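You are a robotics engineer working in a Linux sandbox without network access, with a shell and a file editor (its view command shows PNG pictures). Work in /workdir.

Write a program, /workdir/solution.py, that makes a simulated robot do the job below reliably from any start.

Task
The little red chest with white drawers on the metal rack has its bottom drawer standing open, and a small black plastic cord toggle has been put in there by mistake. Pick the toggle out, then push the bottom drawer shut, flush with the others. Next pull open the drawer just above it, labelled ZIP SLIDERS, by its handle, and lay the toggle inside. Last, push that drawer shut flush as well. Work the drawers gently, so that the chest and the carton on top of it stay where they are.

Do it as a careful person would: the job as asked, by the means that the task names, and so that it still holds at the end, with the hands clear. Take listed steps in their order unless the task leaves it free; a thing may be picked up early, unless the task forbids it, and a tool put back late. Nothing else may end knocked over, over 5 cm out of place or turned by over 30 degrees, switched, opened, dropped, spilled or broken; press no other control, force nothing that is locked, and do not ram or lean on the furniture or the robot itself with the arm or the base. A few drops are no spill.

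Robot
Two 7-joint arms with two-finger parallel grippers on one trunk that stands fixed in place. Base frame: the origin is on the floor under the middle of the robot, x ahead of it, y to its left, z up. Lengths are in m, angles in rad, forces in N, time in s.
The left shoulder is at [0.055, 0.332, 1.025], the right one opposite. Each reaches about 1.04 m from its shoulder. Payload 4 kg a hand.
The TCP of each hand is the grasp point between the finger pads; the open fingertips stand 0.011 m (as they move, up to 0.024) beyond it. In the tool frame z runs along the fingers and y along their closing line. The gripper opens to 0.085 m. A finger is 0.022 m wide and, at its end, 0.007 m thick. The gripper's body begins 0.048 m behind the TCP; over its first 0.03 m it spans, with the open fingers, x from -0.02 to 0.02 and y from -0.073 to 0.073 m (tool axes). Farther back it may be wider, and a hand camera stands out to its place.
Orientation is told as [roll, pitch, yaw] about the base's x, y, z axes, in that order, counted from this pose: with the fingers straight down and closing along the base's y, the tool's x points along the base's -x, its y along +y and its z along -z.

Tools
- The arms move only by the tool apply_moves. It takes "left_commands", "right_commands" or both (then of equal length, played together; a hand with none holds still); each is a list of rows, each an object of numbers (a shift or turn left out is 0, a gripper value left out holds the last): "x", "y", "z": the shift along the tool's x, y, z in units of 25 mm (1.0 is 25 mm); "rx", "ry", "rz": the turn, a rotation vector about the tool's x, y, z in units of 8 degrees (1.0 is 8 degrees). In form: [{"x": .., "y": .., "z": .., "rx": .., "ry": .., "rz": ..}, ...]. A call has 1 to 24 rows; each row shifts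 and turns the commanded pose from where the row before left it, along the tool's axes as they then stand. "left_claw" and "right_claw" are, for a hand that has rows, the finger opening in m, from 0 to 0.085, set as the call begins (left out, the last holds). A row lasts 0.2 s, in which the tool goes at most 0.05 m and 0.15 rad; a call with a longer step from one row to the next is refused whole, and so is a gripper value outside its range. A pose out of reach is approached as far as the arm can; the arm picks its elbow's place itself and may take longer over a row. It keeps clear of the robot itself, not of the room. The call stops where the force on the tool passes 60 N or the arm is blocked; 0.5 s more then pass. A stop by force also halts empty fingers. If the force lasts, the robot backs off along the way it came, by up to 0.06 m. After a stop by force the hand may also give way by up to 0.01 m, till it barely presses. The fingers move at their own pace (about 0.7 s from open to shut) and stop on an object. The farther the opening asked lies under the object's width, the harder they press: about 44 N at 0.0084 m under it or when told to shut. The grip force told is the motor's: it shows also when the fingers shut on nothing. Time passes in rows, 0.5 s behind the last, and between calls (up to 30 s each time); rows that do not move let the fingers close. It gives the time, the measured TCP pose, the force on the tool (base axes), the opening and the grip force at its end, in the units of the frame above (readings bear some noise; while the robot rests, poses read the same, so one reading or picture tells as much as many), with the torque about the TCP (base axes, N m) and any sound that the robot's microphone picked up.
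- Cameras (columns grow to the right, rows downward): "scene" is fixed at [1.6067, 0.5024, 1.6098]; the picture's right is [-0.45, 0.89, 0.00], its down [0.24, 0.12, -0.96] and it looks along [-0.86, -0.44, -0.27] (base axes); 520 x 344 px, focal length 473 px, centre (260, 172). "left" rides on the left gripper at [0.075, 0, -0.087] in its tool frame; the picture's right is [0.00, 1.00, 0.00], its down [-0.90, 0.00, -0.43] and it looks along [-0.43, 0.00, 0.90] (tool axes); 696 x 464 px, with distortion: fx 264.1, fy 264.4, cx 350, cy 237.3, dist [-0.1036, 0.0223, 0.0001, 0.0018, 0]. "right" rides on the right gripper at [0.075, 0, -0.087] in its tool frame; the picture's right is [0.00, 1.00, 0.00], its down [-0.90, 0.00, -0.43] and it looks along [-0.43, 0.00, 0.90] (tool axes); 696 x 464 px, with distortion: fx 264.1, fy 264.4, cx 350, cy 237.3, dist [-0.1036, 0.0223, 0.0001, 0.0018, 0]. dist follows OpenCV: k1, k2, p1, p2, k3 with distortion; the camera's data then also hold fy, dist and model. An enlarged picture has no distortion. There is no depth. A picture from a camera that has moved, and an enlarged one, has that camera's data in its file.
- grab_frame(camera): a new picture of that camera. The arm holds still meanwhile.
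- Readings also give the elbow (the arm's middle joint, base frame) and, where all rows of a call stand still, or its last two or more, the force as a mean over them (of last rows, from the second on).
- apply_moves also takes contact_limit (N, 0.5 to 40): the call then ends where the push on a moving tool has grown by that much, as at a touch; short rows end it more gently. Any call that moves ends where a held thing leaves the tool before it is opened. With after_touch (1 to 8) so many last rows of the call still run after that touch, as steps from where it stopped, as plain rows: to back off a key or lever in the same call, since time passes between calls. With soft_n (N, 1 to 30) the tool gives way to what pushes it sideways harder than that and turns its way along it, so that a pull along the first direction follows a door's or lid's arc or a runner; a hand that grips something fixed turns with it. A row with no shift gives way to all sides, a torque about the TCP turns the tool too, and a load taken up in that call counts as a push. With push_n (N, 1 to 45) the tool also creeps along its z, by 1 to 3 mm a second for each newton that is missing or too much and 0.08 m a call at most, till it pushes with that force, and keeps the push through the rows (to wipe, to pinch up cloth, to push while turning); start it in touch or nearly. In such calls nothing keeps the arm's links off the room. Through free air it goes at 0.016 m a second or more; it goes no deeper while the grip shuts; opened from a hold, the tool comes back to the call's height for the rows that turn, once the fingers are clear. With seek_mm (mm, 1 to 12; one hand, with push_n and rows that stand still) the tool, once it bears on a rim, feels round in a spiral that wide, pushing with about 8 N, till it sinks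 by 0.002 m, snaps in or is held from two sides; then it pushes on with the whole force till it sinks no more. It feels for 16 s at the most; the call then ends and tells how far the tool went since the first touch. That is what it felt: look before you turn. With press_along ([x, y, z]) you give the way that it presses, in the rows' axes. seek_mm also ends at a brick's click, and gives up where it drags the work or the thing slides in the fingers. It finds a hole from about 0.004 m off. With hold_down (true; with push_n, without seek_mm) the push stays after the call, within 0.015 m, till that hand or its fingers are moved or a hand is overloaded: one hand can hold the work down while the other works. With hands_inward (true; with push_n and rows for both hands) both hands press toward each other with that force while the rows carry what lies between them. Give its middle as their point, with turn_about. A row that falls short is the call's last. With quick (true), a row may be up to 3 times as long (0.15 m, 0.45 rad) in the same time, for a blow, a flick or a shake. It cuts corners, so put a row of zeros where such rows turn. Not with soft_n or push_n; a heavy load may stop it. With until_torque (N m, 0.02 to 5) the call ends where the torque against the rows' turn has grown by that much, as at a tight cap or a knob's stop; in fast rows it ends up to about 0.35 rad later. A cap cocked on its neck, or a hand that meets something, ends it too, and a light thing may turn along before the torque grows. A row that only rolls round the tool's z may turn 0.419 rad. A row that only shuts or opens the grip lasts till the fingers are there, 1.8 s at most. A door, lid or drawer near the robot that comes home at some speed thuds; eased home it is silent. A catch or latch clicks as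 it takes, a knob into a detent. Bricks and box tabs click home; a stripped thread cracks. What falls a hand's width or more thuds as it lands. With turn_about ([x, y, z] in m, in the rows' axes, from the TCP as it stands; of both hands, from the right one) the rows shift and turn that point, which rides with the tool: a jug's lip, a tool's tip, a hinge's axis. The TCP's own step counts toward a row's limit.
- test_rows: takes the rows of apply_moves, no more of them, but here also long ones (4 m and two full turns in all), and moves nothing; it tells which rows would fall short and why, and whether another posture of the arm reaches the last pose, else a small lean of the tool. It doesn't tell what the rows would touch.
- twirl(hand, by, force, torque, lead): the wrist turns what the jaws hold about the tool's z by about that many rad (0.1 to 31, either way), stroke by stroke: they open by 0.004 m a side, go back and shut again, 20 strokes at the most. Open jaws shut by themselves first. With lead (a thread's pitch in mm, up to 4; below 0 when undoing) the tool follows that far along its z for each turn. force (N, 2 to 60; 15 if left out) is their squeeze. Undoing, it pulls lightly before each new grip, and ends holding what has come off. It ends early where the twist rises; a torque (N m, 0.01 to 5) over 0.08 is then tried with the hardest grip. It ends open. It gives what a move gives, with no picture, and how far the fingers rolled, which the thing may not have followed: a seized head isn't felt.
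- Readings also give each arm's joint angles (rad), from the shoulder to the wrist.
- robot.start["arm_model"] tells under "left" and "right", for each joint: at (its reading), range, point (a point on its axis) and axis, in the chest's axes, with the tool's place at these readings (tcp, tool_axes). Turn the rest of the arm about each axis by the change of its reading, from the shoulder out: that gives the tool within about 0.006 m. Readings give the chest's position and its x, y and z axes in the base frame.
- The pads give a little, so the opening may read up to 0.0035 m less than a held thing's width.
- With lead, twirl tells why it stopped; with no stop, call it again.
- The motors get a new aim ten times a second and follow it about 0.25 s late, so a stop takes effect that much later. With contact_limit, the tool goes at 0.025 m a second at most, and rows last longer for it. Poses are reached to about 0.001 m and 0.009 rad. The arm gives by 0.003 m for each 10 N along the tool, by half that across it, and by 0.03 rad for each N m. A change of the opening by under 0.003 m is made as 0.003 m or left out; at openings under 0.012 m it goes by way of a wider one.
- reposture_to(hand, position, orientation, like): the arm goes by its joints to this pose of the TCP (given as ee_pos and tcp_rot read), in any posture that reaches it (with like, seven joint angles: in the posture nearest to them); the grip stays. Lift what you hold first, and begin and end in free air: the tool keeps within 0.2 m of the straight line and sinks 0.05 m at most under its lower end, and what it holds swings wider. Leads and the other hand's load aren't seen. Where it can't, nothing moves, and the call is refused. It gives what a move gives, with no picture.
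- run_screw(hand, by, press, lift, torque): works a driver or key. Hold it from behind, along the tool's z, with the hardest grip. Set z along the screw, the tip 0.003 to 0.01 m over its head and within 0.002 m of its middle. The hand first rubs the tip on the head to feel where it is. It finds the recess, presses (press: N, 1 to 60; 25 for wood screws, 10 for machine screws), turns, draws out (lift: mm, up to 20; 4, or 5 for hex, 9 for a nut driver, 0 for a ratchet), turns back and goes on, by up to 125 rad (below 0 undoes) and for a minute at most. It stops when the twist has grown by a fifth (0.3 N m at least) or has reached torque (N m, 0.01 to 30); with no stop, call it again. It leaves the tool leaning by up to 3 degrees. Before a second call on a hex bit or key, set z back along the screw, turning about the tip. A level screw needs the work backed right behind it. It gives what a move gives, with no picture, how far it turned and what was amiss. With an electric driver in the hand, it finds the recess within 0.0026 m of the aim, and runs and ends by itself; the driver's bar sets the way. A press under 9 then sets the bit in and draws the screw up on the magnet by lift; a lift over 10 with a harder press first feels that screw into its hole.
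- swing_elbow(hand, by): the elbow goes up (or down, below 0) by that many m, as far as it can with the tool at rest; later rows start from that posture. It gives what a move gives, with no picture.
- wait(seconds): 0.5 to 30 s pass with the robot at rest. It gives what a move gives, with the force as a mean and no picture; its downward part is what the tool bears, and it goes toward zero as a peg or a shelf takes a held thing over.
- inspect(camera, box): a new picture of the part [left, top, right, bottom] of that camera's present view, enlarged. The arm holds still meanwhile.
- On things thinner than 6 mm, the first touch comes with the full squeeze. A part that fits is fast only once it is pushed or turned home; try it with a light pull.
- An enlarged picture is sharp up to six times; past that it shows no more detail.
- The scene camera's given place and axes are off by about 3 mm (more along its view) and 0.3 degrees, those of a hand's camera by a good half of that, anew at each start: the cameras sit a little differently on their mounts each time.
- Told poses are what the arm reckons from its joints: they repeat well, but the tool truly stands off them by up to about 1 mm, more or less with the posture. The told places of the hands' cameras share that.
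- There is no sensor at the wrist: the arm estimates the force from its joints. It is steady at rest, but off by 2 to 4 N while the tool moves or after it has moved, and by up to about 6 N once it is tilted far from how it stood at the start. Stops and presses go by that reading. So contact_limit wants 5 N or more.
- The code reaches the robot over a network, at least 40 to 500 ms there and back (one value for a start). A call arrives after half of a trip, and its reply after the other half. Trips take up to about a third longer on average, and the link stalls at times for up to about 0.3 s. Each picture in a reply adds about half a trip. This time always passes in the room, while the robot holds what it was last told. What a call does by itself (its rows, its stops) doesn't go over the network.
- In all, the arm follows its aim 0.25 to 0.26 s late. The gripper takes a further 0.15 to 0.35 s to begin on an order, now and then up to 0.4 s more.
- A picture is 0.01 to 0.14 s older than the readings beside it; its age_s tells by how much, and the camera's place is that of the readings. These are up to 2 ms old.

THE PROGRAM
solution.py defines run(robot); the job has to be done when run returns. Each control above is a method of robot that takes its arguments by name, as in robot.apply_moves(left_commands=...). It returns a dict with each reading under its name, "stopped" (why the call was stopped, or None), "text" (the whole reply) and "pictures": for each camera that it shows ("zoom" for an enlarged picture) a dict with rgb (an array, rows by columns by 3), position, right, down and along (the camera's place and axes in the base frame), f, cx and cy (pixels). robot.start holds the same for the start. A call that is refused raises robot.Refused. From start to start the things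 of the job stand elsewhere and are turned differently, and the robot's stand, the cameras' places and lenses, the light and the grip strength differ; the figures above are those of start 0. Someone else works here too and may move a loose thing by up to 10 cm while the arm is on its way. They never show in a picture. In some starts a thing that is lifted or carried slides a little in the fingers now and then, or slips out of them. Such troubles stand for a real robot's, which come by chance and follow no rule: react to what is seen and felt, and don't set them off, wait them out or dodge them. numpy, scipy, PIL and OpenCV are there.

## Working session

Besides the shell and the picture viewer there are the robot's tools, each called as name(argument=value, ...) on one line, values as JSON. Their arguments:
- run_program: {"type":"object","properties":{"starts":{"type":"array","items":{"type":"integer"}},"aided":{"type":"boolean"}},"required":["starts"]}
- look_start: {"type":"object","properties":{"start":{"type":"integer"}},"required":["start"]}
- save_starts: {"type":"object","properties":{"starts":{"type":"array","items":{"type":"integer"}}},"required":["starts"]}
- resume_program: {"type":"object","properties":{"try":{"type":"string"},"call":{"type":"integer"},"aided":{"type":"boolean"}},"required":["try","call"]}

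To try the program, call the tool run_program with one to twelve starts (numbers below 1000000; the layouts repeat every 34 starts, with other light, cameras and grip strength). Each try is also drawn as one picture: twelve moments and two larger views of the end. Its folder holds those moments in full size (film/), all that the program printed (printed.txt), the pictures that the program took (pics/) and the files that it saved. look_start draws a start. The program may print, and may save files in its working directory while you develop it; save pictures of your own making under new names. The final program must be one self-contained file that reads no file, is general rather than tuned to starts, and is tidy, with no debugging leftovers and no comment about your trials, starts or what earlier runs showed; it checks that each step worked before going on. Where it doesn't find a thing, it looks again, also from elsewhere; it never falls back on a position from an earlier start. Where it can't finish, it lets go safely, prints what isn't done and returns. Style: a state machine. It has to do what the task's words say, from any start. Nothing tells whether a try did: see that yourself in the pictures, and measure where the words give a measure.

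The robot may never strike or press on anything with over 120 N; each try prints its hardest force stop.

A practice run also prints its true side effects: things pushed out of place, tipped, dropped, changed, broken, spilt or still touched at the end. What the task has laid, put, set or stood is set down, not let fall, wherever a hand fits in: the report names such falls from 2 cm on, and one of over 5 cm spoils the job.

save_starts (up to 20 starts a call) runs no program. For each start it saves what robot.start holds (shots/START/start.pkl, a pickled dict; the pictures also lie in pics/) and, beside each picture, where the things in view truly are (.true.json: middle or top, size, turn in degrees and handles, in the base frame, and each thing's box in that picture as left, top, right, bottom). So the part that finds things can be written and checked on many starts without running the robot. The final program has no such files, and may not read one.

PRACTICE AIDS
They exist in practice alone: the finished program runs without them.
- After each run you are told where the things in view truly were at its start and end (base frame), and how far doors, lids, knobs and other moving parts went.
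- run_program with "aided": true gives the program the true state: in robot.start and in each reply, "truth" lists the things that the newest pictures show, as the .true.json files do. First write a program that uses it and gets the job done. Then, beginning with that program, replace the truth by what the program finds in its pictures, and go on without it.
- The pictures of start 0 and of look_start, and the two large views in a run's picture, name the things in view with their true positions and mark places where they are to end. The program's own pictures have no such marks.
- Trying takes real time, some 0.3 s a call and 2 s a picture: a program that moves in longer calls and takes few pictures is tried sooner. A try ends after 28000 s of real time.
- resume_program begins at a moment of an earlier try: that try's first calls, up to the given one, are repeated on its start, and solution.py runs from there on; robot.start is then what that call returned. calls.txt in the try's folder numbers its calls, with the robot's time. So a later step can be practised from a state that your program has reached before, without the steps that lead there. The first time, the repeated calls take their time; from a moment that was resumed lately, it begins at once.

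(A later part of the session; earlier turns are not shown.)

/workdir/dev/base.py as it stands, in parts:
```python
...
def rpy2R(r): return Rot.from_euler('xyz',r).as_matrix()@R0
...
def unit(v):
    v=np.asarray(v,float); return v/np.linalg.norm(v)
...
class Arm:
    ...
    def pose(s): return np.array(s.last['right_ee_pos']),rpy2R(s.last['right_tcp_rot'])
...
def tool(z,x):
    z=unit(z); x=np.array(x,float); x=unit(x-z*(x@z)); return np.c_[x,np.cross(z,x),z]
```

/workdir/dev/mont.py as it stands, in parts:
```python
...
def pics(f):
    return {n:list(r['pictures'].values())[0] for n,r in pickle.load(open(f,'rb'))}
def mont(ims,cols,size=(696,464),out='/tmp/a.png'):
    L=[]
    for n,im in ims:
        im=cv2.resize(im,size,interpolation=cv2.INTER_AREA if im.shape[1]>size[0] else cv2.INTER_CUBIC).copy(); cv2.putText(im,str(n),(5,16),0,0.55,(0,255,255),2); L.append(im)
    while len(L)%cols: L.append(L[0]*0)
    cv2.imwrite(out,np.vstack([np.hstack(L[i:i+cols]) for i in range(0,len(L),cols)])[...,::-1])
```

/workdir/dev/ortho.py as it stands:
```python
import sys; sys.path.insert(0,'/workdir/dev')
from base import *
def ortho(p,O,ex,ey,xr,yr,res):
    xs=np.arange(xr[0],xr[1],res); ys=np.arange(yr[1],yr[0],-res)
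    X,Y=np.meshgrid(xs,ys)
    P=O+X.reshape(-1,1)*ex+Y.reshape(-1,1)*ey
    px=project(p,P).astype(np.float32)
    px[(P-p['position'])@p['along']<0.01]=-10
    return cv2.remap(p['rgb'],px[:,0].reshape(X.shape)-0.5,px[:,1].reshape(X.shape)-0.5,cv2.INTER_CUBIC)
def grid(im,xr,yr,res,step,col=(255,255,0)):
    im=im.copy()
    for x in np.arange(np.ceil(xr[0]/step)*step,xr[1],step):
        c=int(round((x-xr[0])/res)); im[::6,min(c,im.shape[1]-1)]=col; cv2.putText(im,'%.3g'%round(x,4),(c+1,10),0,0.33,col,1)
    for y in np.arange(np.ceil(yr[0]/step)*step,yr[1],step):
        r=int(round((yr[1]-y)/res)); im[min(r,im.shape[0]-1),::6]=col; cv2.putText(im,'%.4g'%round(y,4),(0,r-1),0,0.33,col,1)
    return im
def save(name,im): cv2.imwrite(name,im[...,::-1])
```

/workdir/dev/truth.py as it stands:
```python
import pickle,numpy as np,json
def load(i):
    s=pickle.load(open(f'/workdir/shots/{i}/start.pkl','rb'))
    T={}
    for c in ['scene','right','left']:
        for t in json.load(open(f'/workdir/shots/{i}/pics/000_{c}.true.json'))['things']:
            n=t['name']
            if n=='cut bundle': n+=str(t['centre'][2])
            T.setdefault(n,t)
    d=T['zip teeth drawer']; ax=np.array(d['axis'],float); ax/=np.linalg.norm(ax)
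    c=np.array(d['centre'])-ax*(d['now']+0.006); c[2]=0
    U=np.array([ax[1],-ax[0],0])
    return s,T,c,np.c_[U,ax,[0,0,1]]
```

```bash
cd /workdir; grep -A1 '^    0' runs/006_start9/printed.txt | grep -v '^go\|^--' | cut -c1-120 | head -32; python3 -c "
import sys; sys.path.insert(0,'dev')
from ortho import *; from mont import *
S=dict(pickle.load(open('runs/006_start9/ex.pkl','rb')))
ims=[]
for n in ['side','front','front0']:
    r=S[n]; p=np.array(r['right_ee_pos']); R=rpy2R(r['right_tcp_rot']); pic=r['pictures']['zoom']
    xr=(-0.09,0.125) if n=='side' else (-0.085,0.085);yr=(-0.03,0.2);res=0.0004
    ims.append(grid(ortho(pic,p,R[:,0] if n=='side' else R[:,1],-R[:,2],xr,yr,res),xr,yr,res,0.02))
save('/tmp/a.png',(255*(np.hstack(ims)/255)**0.65).astype(np.uint8))
"
```

```text
    0.238 [-0.0446  0.2381  1.1255] [3.3, -1.8, -1.8] []
    0.226 [-0.045   0.2276  1.1253] [1.9, 0.5, -2.7] []
    0.214 [-0.0451  0.2137  1.125 ] [2.9, 1.5, -2.3] []
    0.202 [-0.045   0.202   1.1251] [1.7, 0.4, -1.7] []
    0.19 [-0.0452  0.1888  1.1247] [2.7, 1.5, -2.1] []
    0.178 [-0.0452  0.1774  1.1248] [1.1, 1.1, -2.3] []
    0.166 [-0.0451  0.1656  1.1249] [2.0, 2.3, 0.0] []
    0.154 [-0.0451  0.1539  1.1247] [0.4, 1.9, -0.9] []
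    0.142 [-0.0448  0.1419  1.1253] [1.5, 3.5, -2.7] []
    0.13 [-0.0448  0.1297  1.1256] [1.8, 1.9, -2.4] []
    0.118 [-0.0448  0.1182  1.1254] [1.5, 3.0, -0.2] []
       [('zip teeth ', [0.593, -0.517, 1.102], 0.0072), ('little che', [0.593, -0.53, 1.2], None)]
    0.116 [-0.0447  0.1159  1.1252] [2.1, 2.7, 0.1] []
       [('zip teeth ', [0.593, -0.519, 1.102], 0.0048), ('little che', [0.593, -0.53, 1.2], None)]
    0.114 [-0.0454  0.1137  1.1253] [3.5, 2.5, 0.9] []
       [('zip teeth ', [0.593, -0.521, 1.102], 0.0027), ('little che', [0.593, -0.53, 1.2], None)]
    0.112 [-0.0451  0.1115  1.125 ] [2.2, 2.3, 0.7] ['heard: thud']
       [('zip teeth ', [0.593, -0.523, 1.102], 0.0006), ('little che', [0.593, -0.53, 1.2], None)]
    0.11 [-0.0452  0.1109  1.1248] [2.4, 3.4, -0.1] []
       [('zip teeth ', [0.593, -0.524, 1.102], -0.0), ('little che', [0.593, -0.53, 1.2], None)]
    0.108 [-0.0448  0.1098  1.1249] [1.0, 4.0, 0.7] []
       [('zip teeth ', [0.593, -0.525, 1.102], -0.0), ('little che', [0.593, -0.531, 1.2], None)]
    0.106 [-0.0447  0.1058  1.1247] [3.5, 3.4, 0.6] []
       [('zip teeth ', [0.594, -0.529, 1.102], -0.0), ('little che', [0.594, -0.535, 1.2], None)]
    0.104 [-0.0452  0.1031  1.1251] [2.7, 4.1, 1.6] []
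       [('zip teeth ', [0.594, -0.531, 1.102], -0.0), ('little che', [0.594, -0.537, 1.2], None)]
    0.102 [-0.0456  0.1021  1.1252] [3.6, 3.4, 0.4] []
       [('zip teeth ', [0.594, -0.532, 1.102], -0.0), ('little che', [0.594, -0.538, 1.2], None)]
    0.1 [-0.0444  0.0989  1.1253] [2.0, 4.1, -0.5] []
       [('zip teeth ', [0.594, -0.535, 1.102], -0.0), ('little che', [0.595, -0.541, 1.2], None)]
    0.098 [-0.0443  0.0989  1.125 ] [3.4, 4.8, -1.3] []
       [('zip teeth ', [0.594, -0.535, 1.102], -0.0), ('little che', [0.595, -0.541, 1.2], None)]Traceback (most recent call last):
  File "<string>", line 7, in <module>
    r=S[n]; p=np.array(r['right_ee_pos']); R=rpy2R(r['right_tcp_rot']); pic=r['pictures']['zoom']
                       ~^^^^^^^^^^^^^^^^
KeyError: 'right_ee_pos'
```

View /tmp/a.png

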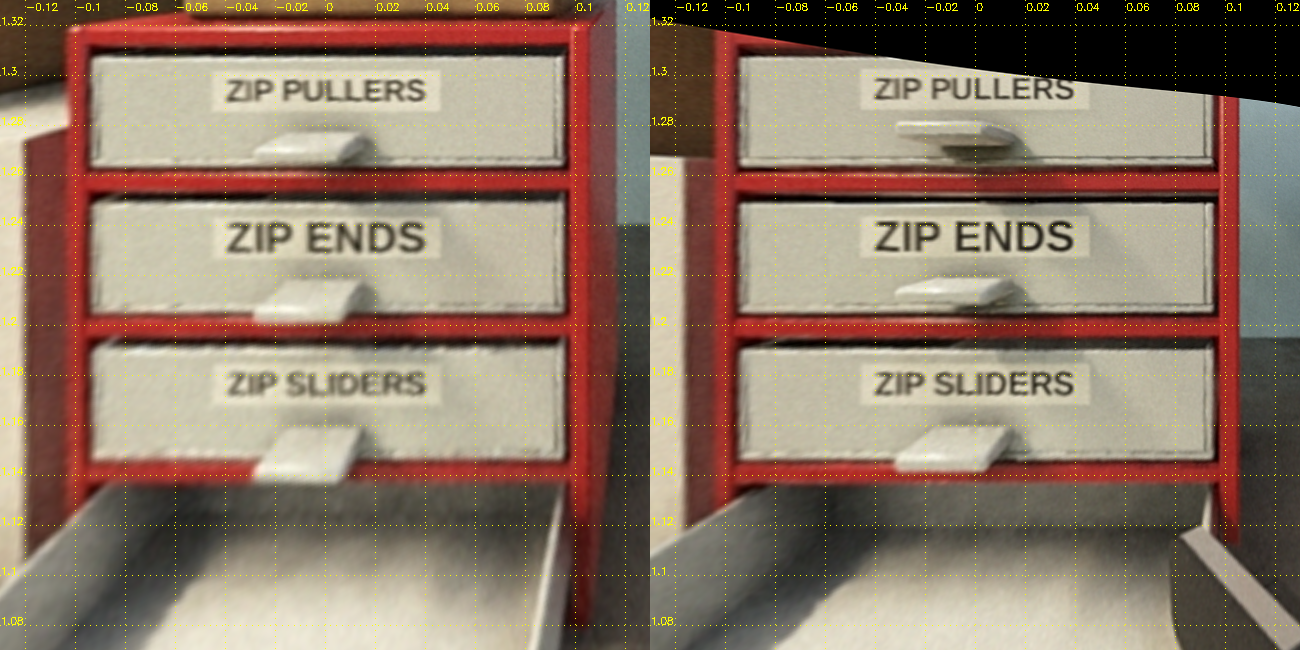

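```bash
cd /workdir; python3 -c "
import sys; sys.path.insert(0,'dev')
from ortho import *; from mont import *; from truth import *
S=dict(pickle.load(open('runs/006_start9/ex.pkl','rb')))
print(S['side'].keys(), S['pre'].keys())
sc=load(9)[0]['pictures']['scene']
P=np.array([0.55,-0.12,1.12]); view=unit(P+[0,0,0.07]-sc['position'])
z=unit(np.array([0,0,-1.])-view*(view@[0,0,-1.]))
ims=[]
for n,x in [('side',np.cross(z,view)),('front',-view),('front0',-view)]:
    r=S[n]; R=tool(z,x); pic=r['pictures']['zoom']
    xr=(-0.09,0.125) if n=='side' else (-0.085,0.085);yr=(-0.03,0.2);res=0.0004
    ims.append(grid(ortho(pic,P,R[:,0] if n=='side' else R[:,1],-R[:,2],xr,yr,res),xr,yr,res,0.02))
save('/tmp/a.png',(255*(np.hstack(ims)/255)**0.65).astype(np.uint8))
"
```

```text
dict_keys(['stopped', 'text', '2.46 times; it has an f, cx and cy of its own', 'truth', 'pictures']) dict_keys(['stopped', 'text', 'taken', 'truth', 'pictures'])
```

View /tmp/a.png

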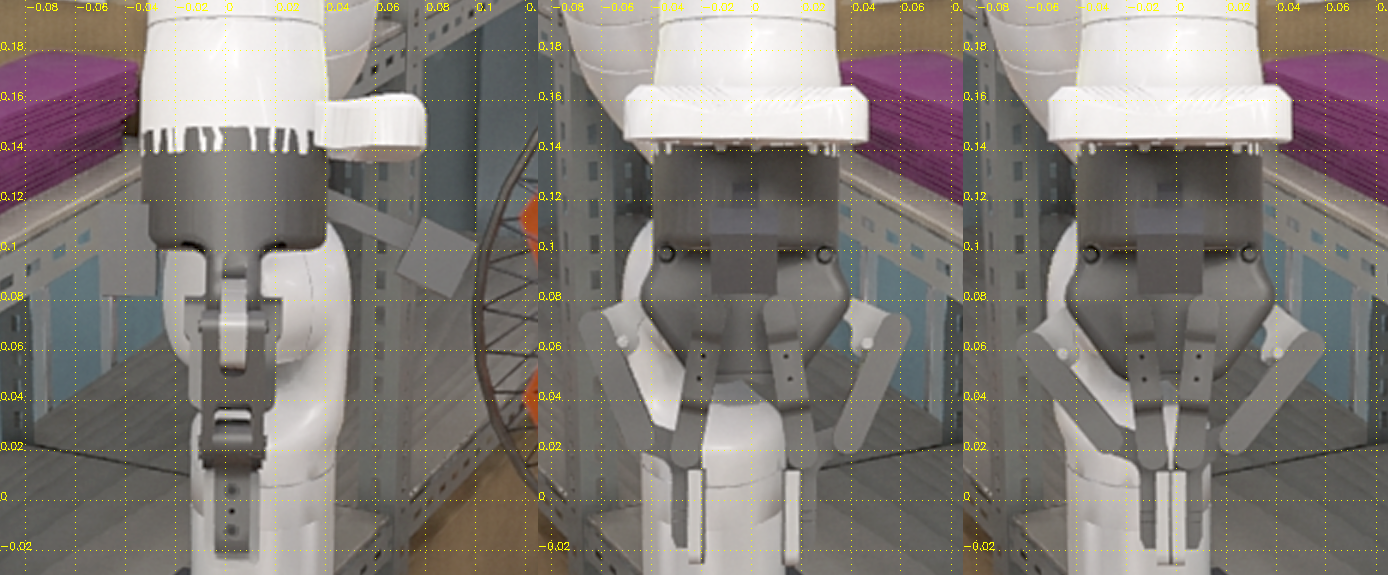

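```bash
cd /workdir; python3 -c "
import sys; sys.path.insert(0,'dev')
from ortho import *; from mont import *; from truth import *
ims=[]
for i in [0,3,5,6,7,8,10,13,17,19,25,28]:
    s=load(i)[0]; ims.append((i,s['pictures']['left']['rgb']))
mont(ims,4,(348,232))
"
```

```text
(no output)
```

View /tmp/a.png

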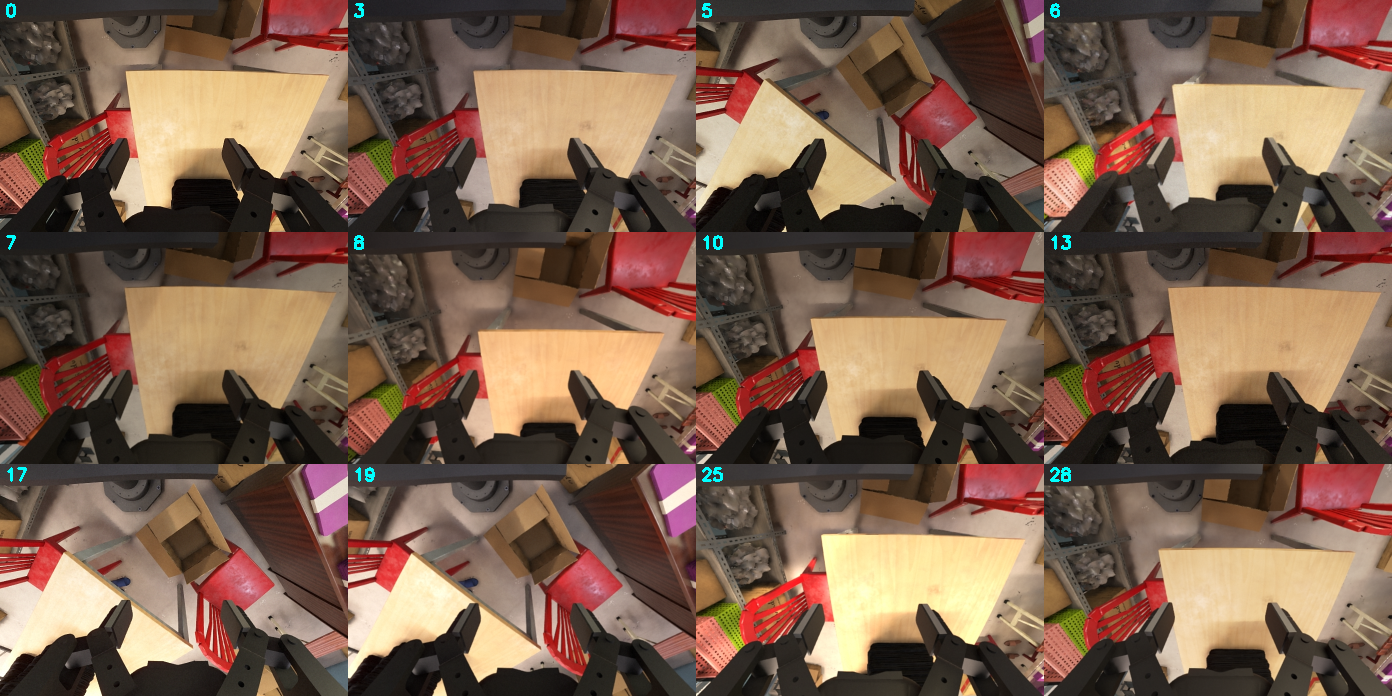

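```bash
cd /workdir; python3 -c "
import sys; sys.path.insert(0,'dev')
from ortho import *; from mont import *
P=pics('runs/004_start0/ex.pkl'); c=np.array([0.613,-0.53,0]); ex,ey,ez=np.eye(3)
ims=[]
xr=(-0.105,0.105);yr=(-0.225,-0.075);r=0.0003
for n in ['top','b']:
    ims.append(grid(ortho(P[n],c+ez*1.133,-ex,-ey,xr,yr,r),xr,yr,r,0.02,(0,0,255)))
A=np.hstack(ims)
ims=[]
xr=(-0.025,0.025);yr=(-0.12,-0.075);r=0.05/350
for n in ['toph','bh','ah','ch']:
    ims.append(grid(ortho(P[n],c+ez*1.162,-ex,-ey,xr,yr,r),xr,yr,r,0.01,(0,0,255)))
B=np.hstack(ims); w=min(A.shape[1],B.shape[1])
save('/tmp/a.png',np.vstack([A[:,:w],B[:,:w]]))
"
```

```text
(no output)
```

View /tmp/a.png

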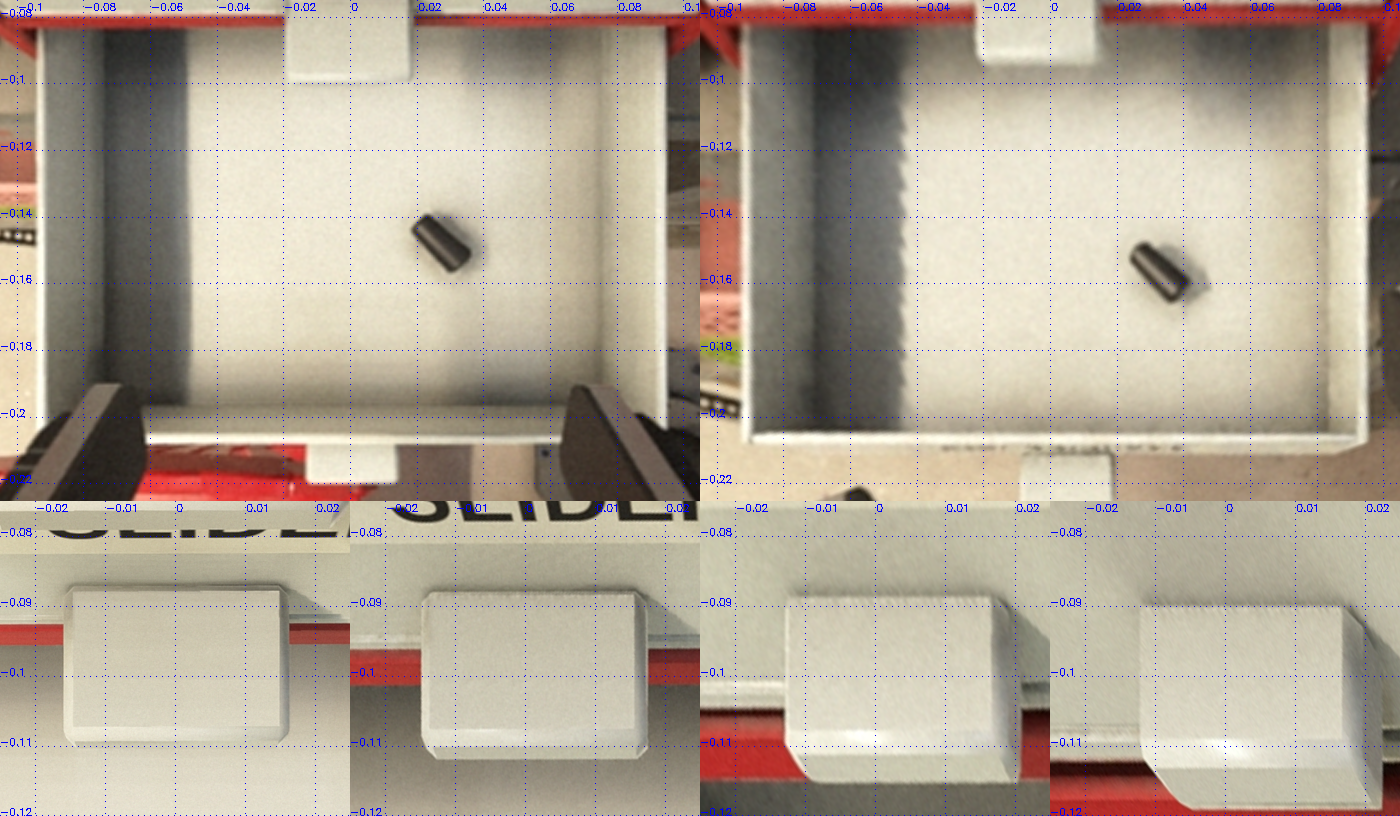

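```bash
mkdir -p /workdir/src; cd /workdir; cat > src/10_head.py <<'EOF'
"""Move the cord toggle from the open bottom drawer of the red chest to the drawer above it.

The right hand does the work.  It needs empty fingers for the handle, so the toggle
rests on the wooden table while the drawers are changed over.  The chest slides under
less force than the arm can feel, so every push and pull is measured in pictures.

Chest frame: the origin is the middle of the chest's foot, u runs along its front,
v out of its front, z up.  Lengths are in m, angles in rad unless they say degrees.
"""
import itertools
from collections import namedtuple

import cv2
import numpy as np
from scipy.ndimage import distance_transform_edt
from scipy.optimize import least_squares, minimize
from scipy.spatial.transform import Rotation

# The chest and its drawers.
HALF_WIDTH, FRONT, HEIGHT = 0.104, 0.085, 0.240
RAIL, PITCH = 0.008, 0.058                  # the red frame's bars; from drawer to drawer
INNER_HALF_WIDTH, WALL = 0.092, 0.003
FLOOR_Z, RIM_Z = 0.013, 0.053               # heights in the bottom drawer
TAB_Z, TAB_HALF_WIDTH, TAB_DEPTH, TAB_THICKNESS = 0.021, 0.016, 0.022, 0.006
LABEL_Z = 0.038
TRAVEL = 0.128
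BOTTOM, SLIDERS = 0, 1
SHELF_HEIGHT = 1.08                         # nominal; the close pictures correct it
TABLE_HEIGHT = 0.75                         # nominal; a touch corrects it

# The toggle is a small cylinder.
TOGGLE_RADIUS, TOGGLE_LENGTH = 0.006, 0.022

# The gripper.
OPEN = 0.085
PAD_HALF_WIDTH, PAD_THICKNESS, PAD_LENGTH = 0.011, 0.007, 0.0375
HAND_DOWN = np.diag([-1.0, 1.0, -1.0])
UP = np.array([0.0, 0.0, 1.0])


class GiveUp(Exception):
    """The job cannot be carried on."""


# ---------------------------------------------------------------- geometry

def unit(vector):
    vector = np.asarray(vector, float)
    return vector / np.linalg.norm(vector)


def turn(axis, angle):
    return Rotation.from_euler(axis, angle).as_matrix()


def grid(*axes):
    """All combinations of the given values, one to a row."""
    return np.stack(np.meshgrid(*axes, indexing="ij"), -1).reshape(-1, len(axes)).astype(float)


class Pose(namedtuple("Pose", "position axes")):
    """A place and its axes (as columns); it also serves as a frame for other things."""

    @classmethod
    def level(cls, x, y, z, yaw):
        return cls(np.array([x, y, z], float), turn("z", yaw))

    @property
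    def yaw(self):
        return np.arctan2(self.axes[1, 0], self.axes[0, 0])

    def to_base(self, points):
        return np.asarray(points, float) @ self.axes.T + self.position

    def to_local(self, points):
        return (np.asarray(points, float) - self.position) @ self.axes

    def carry(self, pose):
        """A pose given in this frame, told in the base frame."""
        return Pose(self.to_base(pose.position), self.axes @ pose.axes)

    def inverse(self):
        return Pose(-self.position @ self.axes, self.axes.T)

    def shifted(self, shift):
        return Pose(self.position + shift, self.axes)

    def backed(self, distance):
        """This pose of the hand, drawn back along its fingers."""
        return self.shifted(-distance * self.axes[:, 2])

    def towards(self, other, share):
        spin = Rotation.from_matrix(self.axes.T @ other.axes).as_rotvec()
        return Pose(self.position + share * (other.position - self.position),
                    self.axes @ Rotation.from_rotvec(share * spin).as_matrix())

    def apart(self, other):
        """The distance and the angle to another pose."""
        return (np.linalg.norm(other.position - self.position),
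                Rotation.from_matrix(self.axes.T @ other.axes).magnitude())


def hand_axes(tilt, yaw=0.0, roll=0.0, lean=0.0):
    """Tool axes from angles in degrees.

    The fingers rise by `tilt` from straight down toward -v, with the camera on top;
    `yaw` swings them toward +u, `roll` turns the hand about them, and `lean` tips
    the closing line out of level.
    """
    upright = np.array([[0.0, -1.0, 0.0], [-1.0, 0.0, 0.0], [0.0, 0.0, -1.0]])
    angles = np.radians([yaw, tilt, lean, roll])
    return (turn("z", angles[0]) @ upright @ turn("y", angles[1])
            @ turn("x", angles[2]) @ turn("z", angles[3]))


def fingertip(opening):
    """How far the fingertips stand beyond the TCP; they swing on 57.5 mm links."""
    return np.sqrt(0.0575 ** 2 - (opening / 2 - 0.0055) ** 2) - 0.033

EOF
cat > src/20_pic.py <<'EOF'

# ---------------------------------------------------------------- pictures

class Picture:
    """An image together with its camera."""

    def __init__(self, data, shift=(0.0, 0.0, 0.0)):
        self.rgb = np.asarray(data["rgb"], np.float32)
        axes = np.column_stack([data["right"], data["down"], data["along"]])
        self.camera = Pose(np.asarray(data["position"]) + shift, axes)
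        self.focal = np.array([data["f"], data.get("fy", data["f"])])
        self.centre = np.array([data["cx"], data["cy"]]) - 0.5
        self.distortion = data.get("dist", np.zeros(5))

    def project(self, points):
        """Pixels of base-frame points; NaN for those out of the lens's field."""
        local = self.camera.to_local(points)
        depth = np.where(local[..., 2] > 0.02, local[..., 2], np.nan)
        x, y = local[..., 0] / depth, local[..., 1] / depth
        k1, k2, p1, p2, k3 = self.distortion
        r2 = x * x + y * y
        gain = np.where(r2 < 4.0, 1 + r2 * (k1 + r2 * (k2 + r2 * k3)), np.nan)
        bent = np.stack([x * gain + 2 * p1 * x * y + p2 * (r2 + 2 * x * x),
                         y * gain + 2 * p2 * x * y + p1 * (r2 + 2 * y * y)], -1)
        return bent * self.focal + self.centre

    def read(self, image, points):
        return sample(image, self.project(points))

    def box_around(self, point, radius):
        """The pixel box about a point, for an enlarged picture; None if out of view."""
        pixel = self.project(point)
        size = np.array(self.rgb.shape[1::-1])
        half = self.focal[0] * radius / np.linalg.norm(point - self.camera.position)
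        half = np.minimum(half * size / size[1], size / 2 - 1)
        if not np.all((pixel > 0) & (pixel < size)):
            return None
        pixel = np.clip(pixel, half, size - half)
        return [int(v) for v in (*(pixel - half), *(pixel + half))]

    def brightness(self):
        return self.rgb.mean(axis=2)

    def redness(self):
        """Near 1 on red, 0 on white, grey and black."""
        red, green, blue = cv2.split(self.rgb)
        return np.clip((red - np.maximum(green, blue)) / (red + 15), 0, 1)


def sample(image, pixels):
    """Values of a one-channel image between its pixels; NaN outside."""
    height, width = image.shape
    x, y = pixels[..., 0], pixels[..., 1]
    inside = (x >= 0) & (x < width - 1) & (y >= 0) & (y < height - 1)
    x, y = np.where(inside, x, 0), np.where(inside, y, 0)
    i, j = y.astype(int), x.astype(int)
    a, b = y - i, x - j
    value = ((1 - a) * ((1 - b) * image[i, j] + b * image[i, j + 1])
             + a * ((1 - b) * image[i + 1, j] + b * image[i + 1, j + 1]))
    return np.where(inside, value, np.nan)

EOF
cat > src/30_chest.py <<'EOF'

def chest_patches():
    """Spots on the chest, as (points, outward normal, weight of red, weight of white)."""
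    across = np.linspace(-0.075, 0.075, 4)
    heights = np.linspace(0.03, 0.21, 4)
    depths = np.linspace(-0.06, 0.06, 3)
    post = HALF_WIDTH - RAIL / 2
    front = FRONT + np.array([0.03, 0.06, 0.09])
    return [
        (grid([-post, post], [FRONT], heights), (0, 1, 0), 1.0, 0.0),
        (grid(across, [FRONT], RAIL / 2 + PITCH * np.arange(1, 5)), (0, 1, 0), 1.0, 0.0),
        (grid([-0.075, -0.055, 0.055, 0.075], [FRONT], 0.031 + PITCH * np.arange(1, 4)),
         (0, 1, 0), -1.0, 1.0),
        (grid([HALF_WIDTH], depths, heights[1:]), (1, 0, 0), 0.3, 0.0),
        (grid([-HALF_WIDTH], depths, heights[1:]), (-1, 0, 0), 0.3, 0.0),
        (grid(across, front, [RIM_Z - 0.01]), (0, 0, 1), -1.0, 0.7),
        (grid([-0.125, 0.125], [FRONT + 0.04], heights[:1]), (0, 0, 1), -0.2, 0.0),
        (grid(across, [0.0], [HEIGHT + 0.06]), (0, 0, 1), -0.3, 0.0),
    ]


def chest_likeness(picture, red, white, places):
    """How much each of the places (rows of x, y, yaw) looks like the chest."""
    cos, sin = np.cos(places[:, 2:]), np.sin(places[:, 2:])
    to_camera = picture.camera.position[:2] - places[:, :2]
    score = np.zeros(len(places))
    for points, normal, red_weight, white_weight in chest_patches():
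        u, v, z = points.T
        spots = np.stack(np.broadcast_arrays(places[:, :1] + cos * u - sin * v,
                                             places[:, 1:2] + sin * u + cos * v,
                                             SHELF_HEIGHT + z), -1)
        outward = np.hstack([cos * normal[0] - sin * normal[1], sin * normal[0] + cos * normal[1]])
        facing = (outward * to_camera).sum(axis=1) + normal[2] > np.max(points @ normal) + 0.02
        values = np.nan_to_num(picture.read(red_weight * red + white_weight * white, spots))
        score += facing * values.mean(axis=1)
    return score


def chest_guesses(picture, places, step, count=1):
    """The best few poses of the chest in a picture, searched for about the given places."""
    red = np.clip((picture.redness() - 0.2) / 0.4, 0, 1)
    value = picture.rgb.max(axis=2)
    grey = np.clip(2.0 - 5.0 * (value - picture.rgb.min(axis=2)) / (value + 10), 0, 1)
    white = grey * np.clip(value / np.percentile(value, 90), 0, 1) ** 2
    distance = np.linalg.norm(np.append(places[:, :2].mean(axis=0), SHELF_HEIGHT)
                              - picture.camera.position)

    def best(rows, spacing, keep):
        blur = max(0.4, 0.25 * spacing * picture.focal[0] / distance)
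        maps = [cv2.GaussianBlur(image, (0, 0), blur) for image in (red, white)]
        scores = np.concatenate([chest_likeness(picture, *maps, part)
                                 for part in np.array_split(rows, len(rows) // 5000 + 1)])
        order = np.argsort(-scores)[:keep]
        return rows[order], scores[order]

    places, scores = best(places, step, 300)
    while step > 0.002:
        step /= 2
        nudges = grid([-step, 0, step], [-step, 0, step], [-8 * step, 0, 8 * step])
        rows = np.unique(np.round(places[:, None] + nudges, 5).reshape(-1, 3), axis=0)
        places, scores = best(rows, step, 300 if step > 0.005 else 60)
    return Pose.level(*places[0, :2], SHELF_HEIGHT, places[0, 2]), scores[0]
EOF
cat > dev/t_scene.py <<'EOF'
import sys,time; sys.path.insert(0,'/workdir/dev')
from truth import *
for f in ['10_head','20_pic','30_chest']: exec(open(f'/workdir/src/{f}.py').read())
np.set_printoptions(precision=3,suppress=True,linewidth=200)
for i in range(34):
    s,T,c,A=load(i); p=Picture(s['pictures']['scene']); t=time.time()
    places=grid(np.arange(-0.5,1.1,0.02),np.arange(-1.2,0.5,0.02),np.arange(-np.pi,np.pi,0.16))
    near=cv2.dilate(p.redness(),np.ones((41,41)))
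    places=places[p.read(near,np.c_[places[:,:2],np.full(len(places),1.2)])>0.4]
    g,sc=chest_guesses(p,places,0.02)
    print(i,len(places),(g.position-c)[:2],'%.1f'%np.degrees(g.yaw-np.arctan2(A[1,0],A[0,0])),'%.2f'%sc,'%.1fs'%(time.time()-t))
EOF
python3 dev/t_scene.py
```

```text
0 109240 [0.005 0.009] -1.2 3.26 1.3s
1 95960 [-0.002  0.004] -1.8 3.36 0.9s
2 35880 [-0.004  0.003] 0.5 3.19 0.4s
3 71600 [-0.008  0.   ] -1.8 2.20 0.7s
4 101720 [0.011 0.003] -1.8 3.00 1.2s
5 26920 [0.47  0.228] 128.0 2.36 0.4s
6 87960 [0.056 0.003] 6.8 2.43 1.0s
7 42240 [-0.004 -0.004] 0.5 2.76 0.5s
8 35280 [-0.     0.008] -0.1 3.02 0.5s
9 86120 [-0.     0.004] -0.1 3.35 0.9s
10 92080 [0.009 0.001] -0.7 2.41 1.0s
11 26160 [ 0.001 -0.007] -0.1 2.21 0.4s
12 80280 [-0.011 -0.014] -5.2 3.23 0.9s
13 27600 [ 0.005 -0.01 ] -0.7 2.12 0.5s
14 72440 [0.009 0.001] -4.1 3.39 1.0s
15 40920 [ 0.003 -0.004] 2.2 2.97 0.6s
16 28120 [ 0.002 -0.001] -0.1 2.23 0.4s
17 63560 [-0.001  0.002] -2.1 2.65 0.8s
18 105640 [-0.014 -0.017] -2.4 3.20 1.1s
19 28040 [ 0.    -0.007] 0.2 2.16 0.5s
20 107880 [0.009 0.011] -2.4 3.42 1.5s
21 70040 [-0.008  0.002] -5.2 3.28 1.0s
22 38440 [ 0.004 -0.004] -0.1 3.14 0.7s
23 110960 [0.009 0.014] -3.5 3.34 1.2s
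24 73480 [0.01 0.01] -4.1 3.38 0.8s
25 36440 [-0.004  0.001] -0.1 2.54 0.5s
26 20760 [ 0.004 -0.002] -1.2 2.10 0.3s
27 96920 [-0.002 -0.001] -0.1 3.41 1.0s
28 116920 [0.008 0.003] -1.8 3.15 1.5s
29 24240 [-0.005 -0.011] -0.7 2.43 0.5s
30 84960 [0.01  0.008] -4.7 3.34 1.0s
31 92360 [-0.004 -0.004] -0.7 3.05 1.0s
32 146040 [0.016 0.01 ] 1.1 3.33 1.5s
33 95520 [0.007 0.003] 0.5 3.25 1.1s
```

```bash
cd /workdir; cat > dev/draw.py <<'EOF'
def draw_chest(p,pose,im,col,scale=1,out=0.12):
    segs=[]
    for u in (-0.104,0.104):
        segs+=[((u,0.085,0),(u,0.085,0.24)),((u,-0.085,0.24),(u,0.085,0.24)),((u,-0.085,0),(u,0.085,0))]
    for k in range(5): segs.append(((-0.104,0.085,0.004+0.058*k),(0.104,0.085,0.004+0.058*k)))
    if out:
        v=0.085+out
        segs+=[((-0.0945,0.085,0.053),(-0.0945,v,0.053)),((0.0945,0.085,0.053),(0.0945,v,0.053)),((-0.0945,v,0.053),(0.0945,v,0.053))]
    for a,b in segs:
        px=(p.project(pose.to_base(np.linspace(a,b,8)))+0.5)*scale-0.5
        px=px[~np.isnan(px[:,0])]
        if len(px)>1: cv2.polylines(im,[np.int32(px*16)],False,col,1,cv2.LINE_AA,4)
    return im
EOF
cat > /tmp/t.py <<'EOF'
import sys,time; sys.path.insert(0,'/workdir/dev')
from truth import *
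for f in ['src/10_head','src/20_pic','src/30_chest','dev/draw']: exec(open(f'/workdir/{f}.py').read())
ims=[]
for i in [5,6]:
    s,T,c,A=load(i); p=Picture(s['pictures']['scene']); t=time.time()
    places=grid(np.arange(-0.5,1.1,0.02),np.arange(-1.2,0.5,0.02),np.arange(-np.pi,np.pi,0.16))
    g,sc=chest_guesses(p,places,0.02)
    im=cv2.resize(s['pictures']['scene']['rgb'],None,fx=1.4,fy=1.4,interpolation=cv2.INTER_CUBIC)
    draw_chest(p,g,im,(0,255,255),1.4); draw_chest(p,Pose(c+[0,0,1.08],A),im,(0,255,0),1.4); ims.append(im)
cv2.imwrite('/tmp/a.png',np.hstack(ims)[...,::-1])
EOF
python3 /tmp/t.py
```

```text
(no output)
```

View /tmp/a.png

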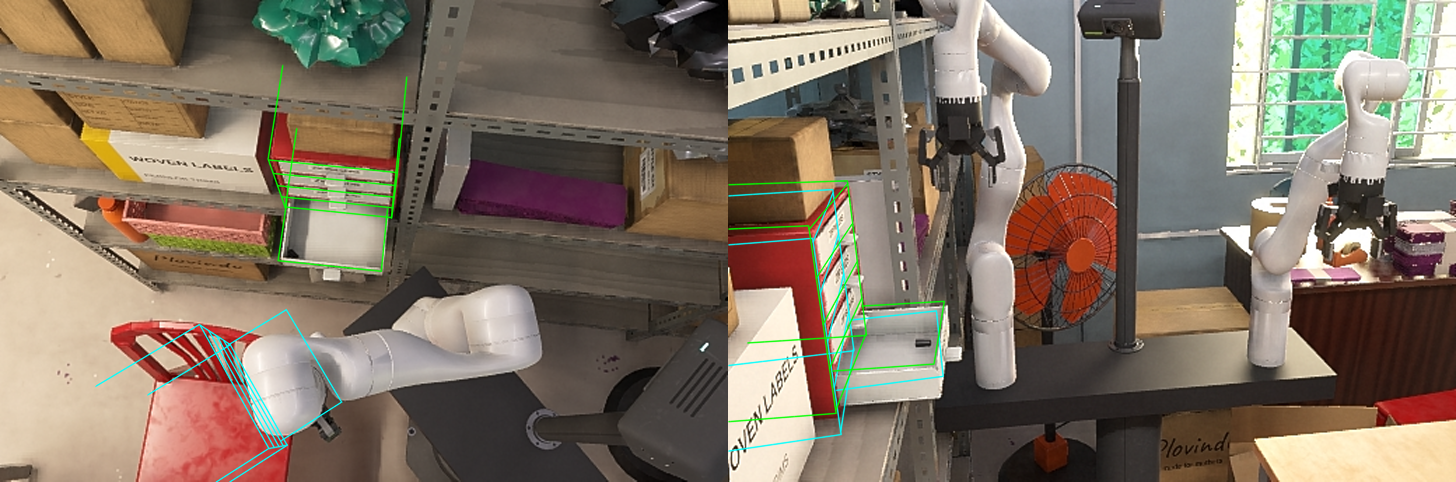

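save_starts(starts=[39,73,107,53,87,45,47,60,40,44,37,50,63,59,51,85,42,62,79,94])

```text
shots/39: start.pkl, pics/000_scene.true.json, pics/000_right.true.json, pics/000_left.true.json
shots/73: start.pkl, pics/000_scene.true.json, pics/000_right.true.json, pics/000_left.true.json
shots/107: start.pkl, pics/000_scene.true.json, pics/000_right.true.json, pics/000_left.true.json
shots/53: start.pkl, pics/000_scene.true.json, pics/000_right.true.json, pics/000_left.true.json
shots/87: start.pkl, pics/000_scene.true.json, pics/000_right.true.json, pics/000_left.true.json
shots/45: start.pkl, pics/000_scene.true.json, pics/000_right.true.json, pics/000_left.true.json
shots/47: start.pkl, pics/000_scene.true.json, pics/000_right.true.json, pics/000_left.true.json
shots/60: start.pkl, pics/000_scene.true.json, pics/000_right.true.json, pics/000_left.true.json
shots/40: start.pkl, pics/000_scene.true.json, pics/000_right.true.json, pics/000_left.true.json
shots/44: start.pkl, pics/000_scene.true.json, pics/000_right.true.json, pics/000_left.true.json
shots/37: start.pkl, pics/000_scene.true.json, pics/000_right.true.json, pics/000_left.true.json
shots/50: start.pkl, pics/000_scene.true.json, pics/000_right.true.json, pics/000_left.true.json
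shots/63: start.pkl, pics/000_scene.true.json, pics/000_right.true.json, pics/000_left.true.json
shots/59: start.pkl, pics/000_scene.true.json, pics/000_right.true.json, pics/000_left.true.json
shots/51: start.pkl, pics/000_scene.true.json, pics/000_right.true.json, pics/000_left.true.json
shots/85: start.pkl, pics/000_scene.true.json, pics/000_right.true.json, pics/000_left.true.json
shots/42: start.pkl, pics/000_scene.true.json, pics/000_right.true.json, pics/000_left.true.json
shots/62: start.pkl, pics/000_scene.true.json, pics/000_right.true.json, pics/000_left.true.json
shots/79: start.pkl, pics/000_scene.true.json, pics/000_right.true.json, pics/000_left.true.json
shots/94: start.pkl, pics/000_scene.true.json, pics/000_right.true.json, pics/000_left.true.json
```

```bash
cd /workdir; cat > src/30_chest.py <<'EOF'

# ---------------------------------------------------------------- finding the chest

def chest_patches():
    """Spots on the chest, as (points, outward normal, weight of red, weight of white)."""
    across = np.linspace(-0.075, 0.075, 4)
    heights = np.linspace(0.03, 0.21, 4)
    depths = np.linspace(-0.06, 0.06, 3)
    post = HALF_WIDTH - RAIL / 2
    return [
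        (grid([-post, post], [FRONT], heights), (0, 1, 0), 1.0, 0.0),
        (grid(across, [FRONT], RAIL / 2 + PITCH * np.arange(1, 5)), (0, 1, 0), 1.0, 0.0),
        (grid([-0.08, -0.055, 0.055, 0.08], [FRONT], 0.031 + PITCH * np.arange(1, 4)),
         (0, 1, 0), -1.0, 1.0),
        (grid([HALF_WIDTH], depths, heights[1:]), (1, 0, 0), 0.3, 0.0),
        (grid([-HALF_WIDTH], depths, heights[1:]), (-1, 0, 0), 0.3, 0.0),
        (grid(across, FRONT + np.array([0.03, 0.06, 0.09]), [RIM_Z - 0.01]), (0, 0, 1), -1.0, 0.7),
        (grid([-0.125, 0.125], [FRONT + 0.04], heights[:1]), (0, 0, 1), -0.5, 0.0),
        (grid(across, [0.0, 0.05], [HEIGHT + 0.05]), (0, 0, 1), -1.0, 0.0),
    ]


def chest_likeness(picture, red, white, places):
    """How much each of the places (rows of x, y, yaw) looks like the chest."""
    cos, sin = np.cos(places[:, 2:]), np.sin(places[:, 2:])

    def turned(u, v, z):
        return np.stack(np.broadcast_arrays(cos * u - sin * v, sin * u + cos * v, z), -1)

    foot = np.column_stack([places[:, :2], np.full(len(places), SHELF_HEIGHT)])[:, None]
    score = np.zeros(len(places))
    for points, normal, red_weight, white_weight in chest_patches():
        spots = foot + turned(*points.T)
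        sight = picture.camera.position - spots.mean(axis=1)
        facing = (turned(*normal)[:, 0] * sight).sum(axis=1) / np.linalg.norm(sight, axis=1)
        values = np.nan_to_num(picture.read(red_weight * red + white_weight * white, spots))
        score += np.clip(8 * facing - 0.5, 0, 1) * values.mean(axis=1)
    return score


def search_chest(picture, places, step):
    """The likeliest pose of the chest among or near the given places, and its score."""
    red = np.clip((picture.redness() - 0.2) / 0.4, 0, 1)
    value = picture.rgb.max(axis=2)
    grey = np.clip(2.0 - 5.0 * (value - picture.rgb.min(axis=2)) / (value + 10), 0, 1)
    white = grey * np.clip(value / np.percentile(value, 90), 0, 1) ** 2
    distance = np.linalg.norm([*places[:, :2].mean(axis=0), SHELF_HEIGHT] - picture.camera.position)
    while True:
        blur = max(0.4, 0.25 * step * picture.focal[0] / distance)
        maps = [cv2.GaussianBlur(image, (0, 0), blur) for image in (red, white)]
        scores = np.concatenate([chest_likeness(picture, *maps, part)
                                 for part in np.array_split(places, len(places) // 5000 + 1)])
        order = np.argsort(-scores)
        if step < 0.002:
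            x, y, yaw = places[order[0]]
            return Pose.level(x, y, SHELF_HEIGHT, yaw), scores[order[0]]
        kept = places[order[:400 if step > 0.008 else 60]]
        step /= 2
        nudges = step * grid([-1, 0, 1], [-1, 0, 1], [-8, 0, 8])
        places = np.unique(np.round(kept[:, None] + nudges, 5).reshape(-1, 3), axis=0)


def places_within_reach(picture, shoulder):
    """Places where something red shows and a chest would face the shoulder."""
    span = np.arange(-1.0, 1.0, 0.02)
    places = grid(shoulder[0] + span, shoulder[1] + span, np.arange(-np.pi, np.pi, 0.16))
    away = shoulder[:2] - places[:, :2]
    ahead = away[:, 1] * np.cos(places[:, 2]) - away[:, 0] * np.sin(places[:, 2])
    distance = np.linalg.norm(away, axis=1)
    places = places[(ahead > FRONT) & (distance > 0.22) & (distance < 1.0)]
    middles = np.column_stack([places[:, :2], np.full(len(places), SHELF_HEIGHT + HEIGHT / 2)])
    return places[picture.read(cv2.dilate(picture.redness(), np.ones((41, 41))), middles) > 0.4]
EOF
cat > dev/t_scene.py <<'EOF'
import sys,time,os; sys.path.insert(0,'/workdir/dev')
from truth import *
for f in ['10_head','20_pic','30_chest']: exec(open(f'/workdir/src/{f}.py').read())
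np.set_printoptions(precision=3,suppress=True,linewidth=200)
R=[]
for i in sorted(map(int,os.listdir('/workdir/shots'))):
    s,T,c,A=load(i); p=Picture(s['pictures']['scene']); t=time.time()
    places=places_within_reach(p,np.array([0.06,-0.33,1.025]))
    g,sc=search_chest(p,places,0.02)
    g2,sc2=search_chest(p,places[np.linalg.norm(places[:,:2]-c[:2],axis=1)>0.2],0.02)
    e=A.T@(g.position-c); ey=np.degrees(g.yaw-np.arctan2(A[1,0],A[0,0]))
    R.append((i,e[0],e[1],ey,sc,sc2))
    if np.abs(e[:2]).max()>0.015 or abs(ey)>5 or sc-sc2<0.6: print(i,i%34,e[:2],'%.1f'%ey,'%.2f %.2f'%(sc,sc2))
R=np.array(R); print(R.min(0),R.max(0))
EOF
sleep 5; python3 dev/t_scene.py
```

```text
5 5 [-0.004 -0.01 ] -0.4 2.32 1.81
6 6 [0.016 0.006] -0.1 2.27 1.59
11 11 [ 0.001 -0.007] -0.1 2.20 1.83
12 12 [-0.011 -0.014] -5.2 3.07 1.88
13 13 [ 0.005 -0.01 ] -0.7 2.08 1.88
16 16 [ 0.002 -0.001] 0.5 2.23 1.89
18 18 [-0.014 -0.017] -2.4 3.19 1.97
19 19 [ 0.004 -0.004] -0.4 2.04 1.90
23 23 [0.01  0.016] -2.4 3.22 2.10
37 3 [-0.016 -0.011] -0.7 2.65 2.06
39 5 [0.067 0.397] 138.3 1.68 1.68
44 10 [-0.044 -0.006] -2.4 1.88 1.43
50 16 [-0.005  0.002] -0.1 2.31 1.97
53 19 [ 0.005 -0.003] 0.2 2.17 1.81
60 26 [-0.003 -0.003] -0.1 2.50 2.16
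63 29 [ 0.015 -0.004] -0.7 2.50 1.93
73 5 [ 0.002 -0.001] 0.2 2.10 1.70
79 11 [0.001 0.003] -0.7 2.50 2.05
85 17 [0.027 0.472] 162.4 1.96 1.96
107 5 [ 0.003 -0.01 ] 0.2 2.11 1.74
[ 0.    -0.044 -0.017 -5.248  1.681  1.397] [107.      0.067   0.472 162.365   3.395   2.188]
```

```bash
cd /workdir; cat > /tmp/t.py <<'EOF'
import sys,time; sys.path.insert(0,'/workdir/dev')
from truth import *
for f in ['src/10_head','src/20_pic','src/30_chest','dev/draw']: exec(open(f'/workdir/{f}.py').read())
ims=[]
for i in [39,85,19]:
    s,T,c,A=load(i); p=Picture(s['pictures']['scene']); t=time.time()
    places=places_within_reach(p,np.array([0.06,-0.33,1.025]))
    g,sc=search_chest(p,places[np.linalg.norm(places[:,:2]-c[:2],axis=1)>0.2],0.02)
    print(search_chest(p,places[np.linalg.norm(places[:,:2]-c[:2],axis=1)<0.1],0.02)[1])
    im=s['pictures']['scene']['rgb'].copy()
    draw_chest(p,g,im,(0,255,255),1); ims.append(np.vstack([im,np.dstack([np.uint8(p.redness()*255)]*3)]))
cv2.imwrite('/tmp/a.png',np.hstack(ims)[...,::-1])
EOF
python3 /tmp/t.py
```

```text
1.8647838317791396
0.820496085891812
2.0424828007189024
```

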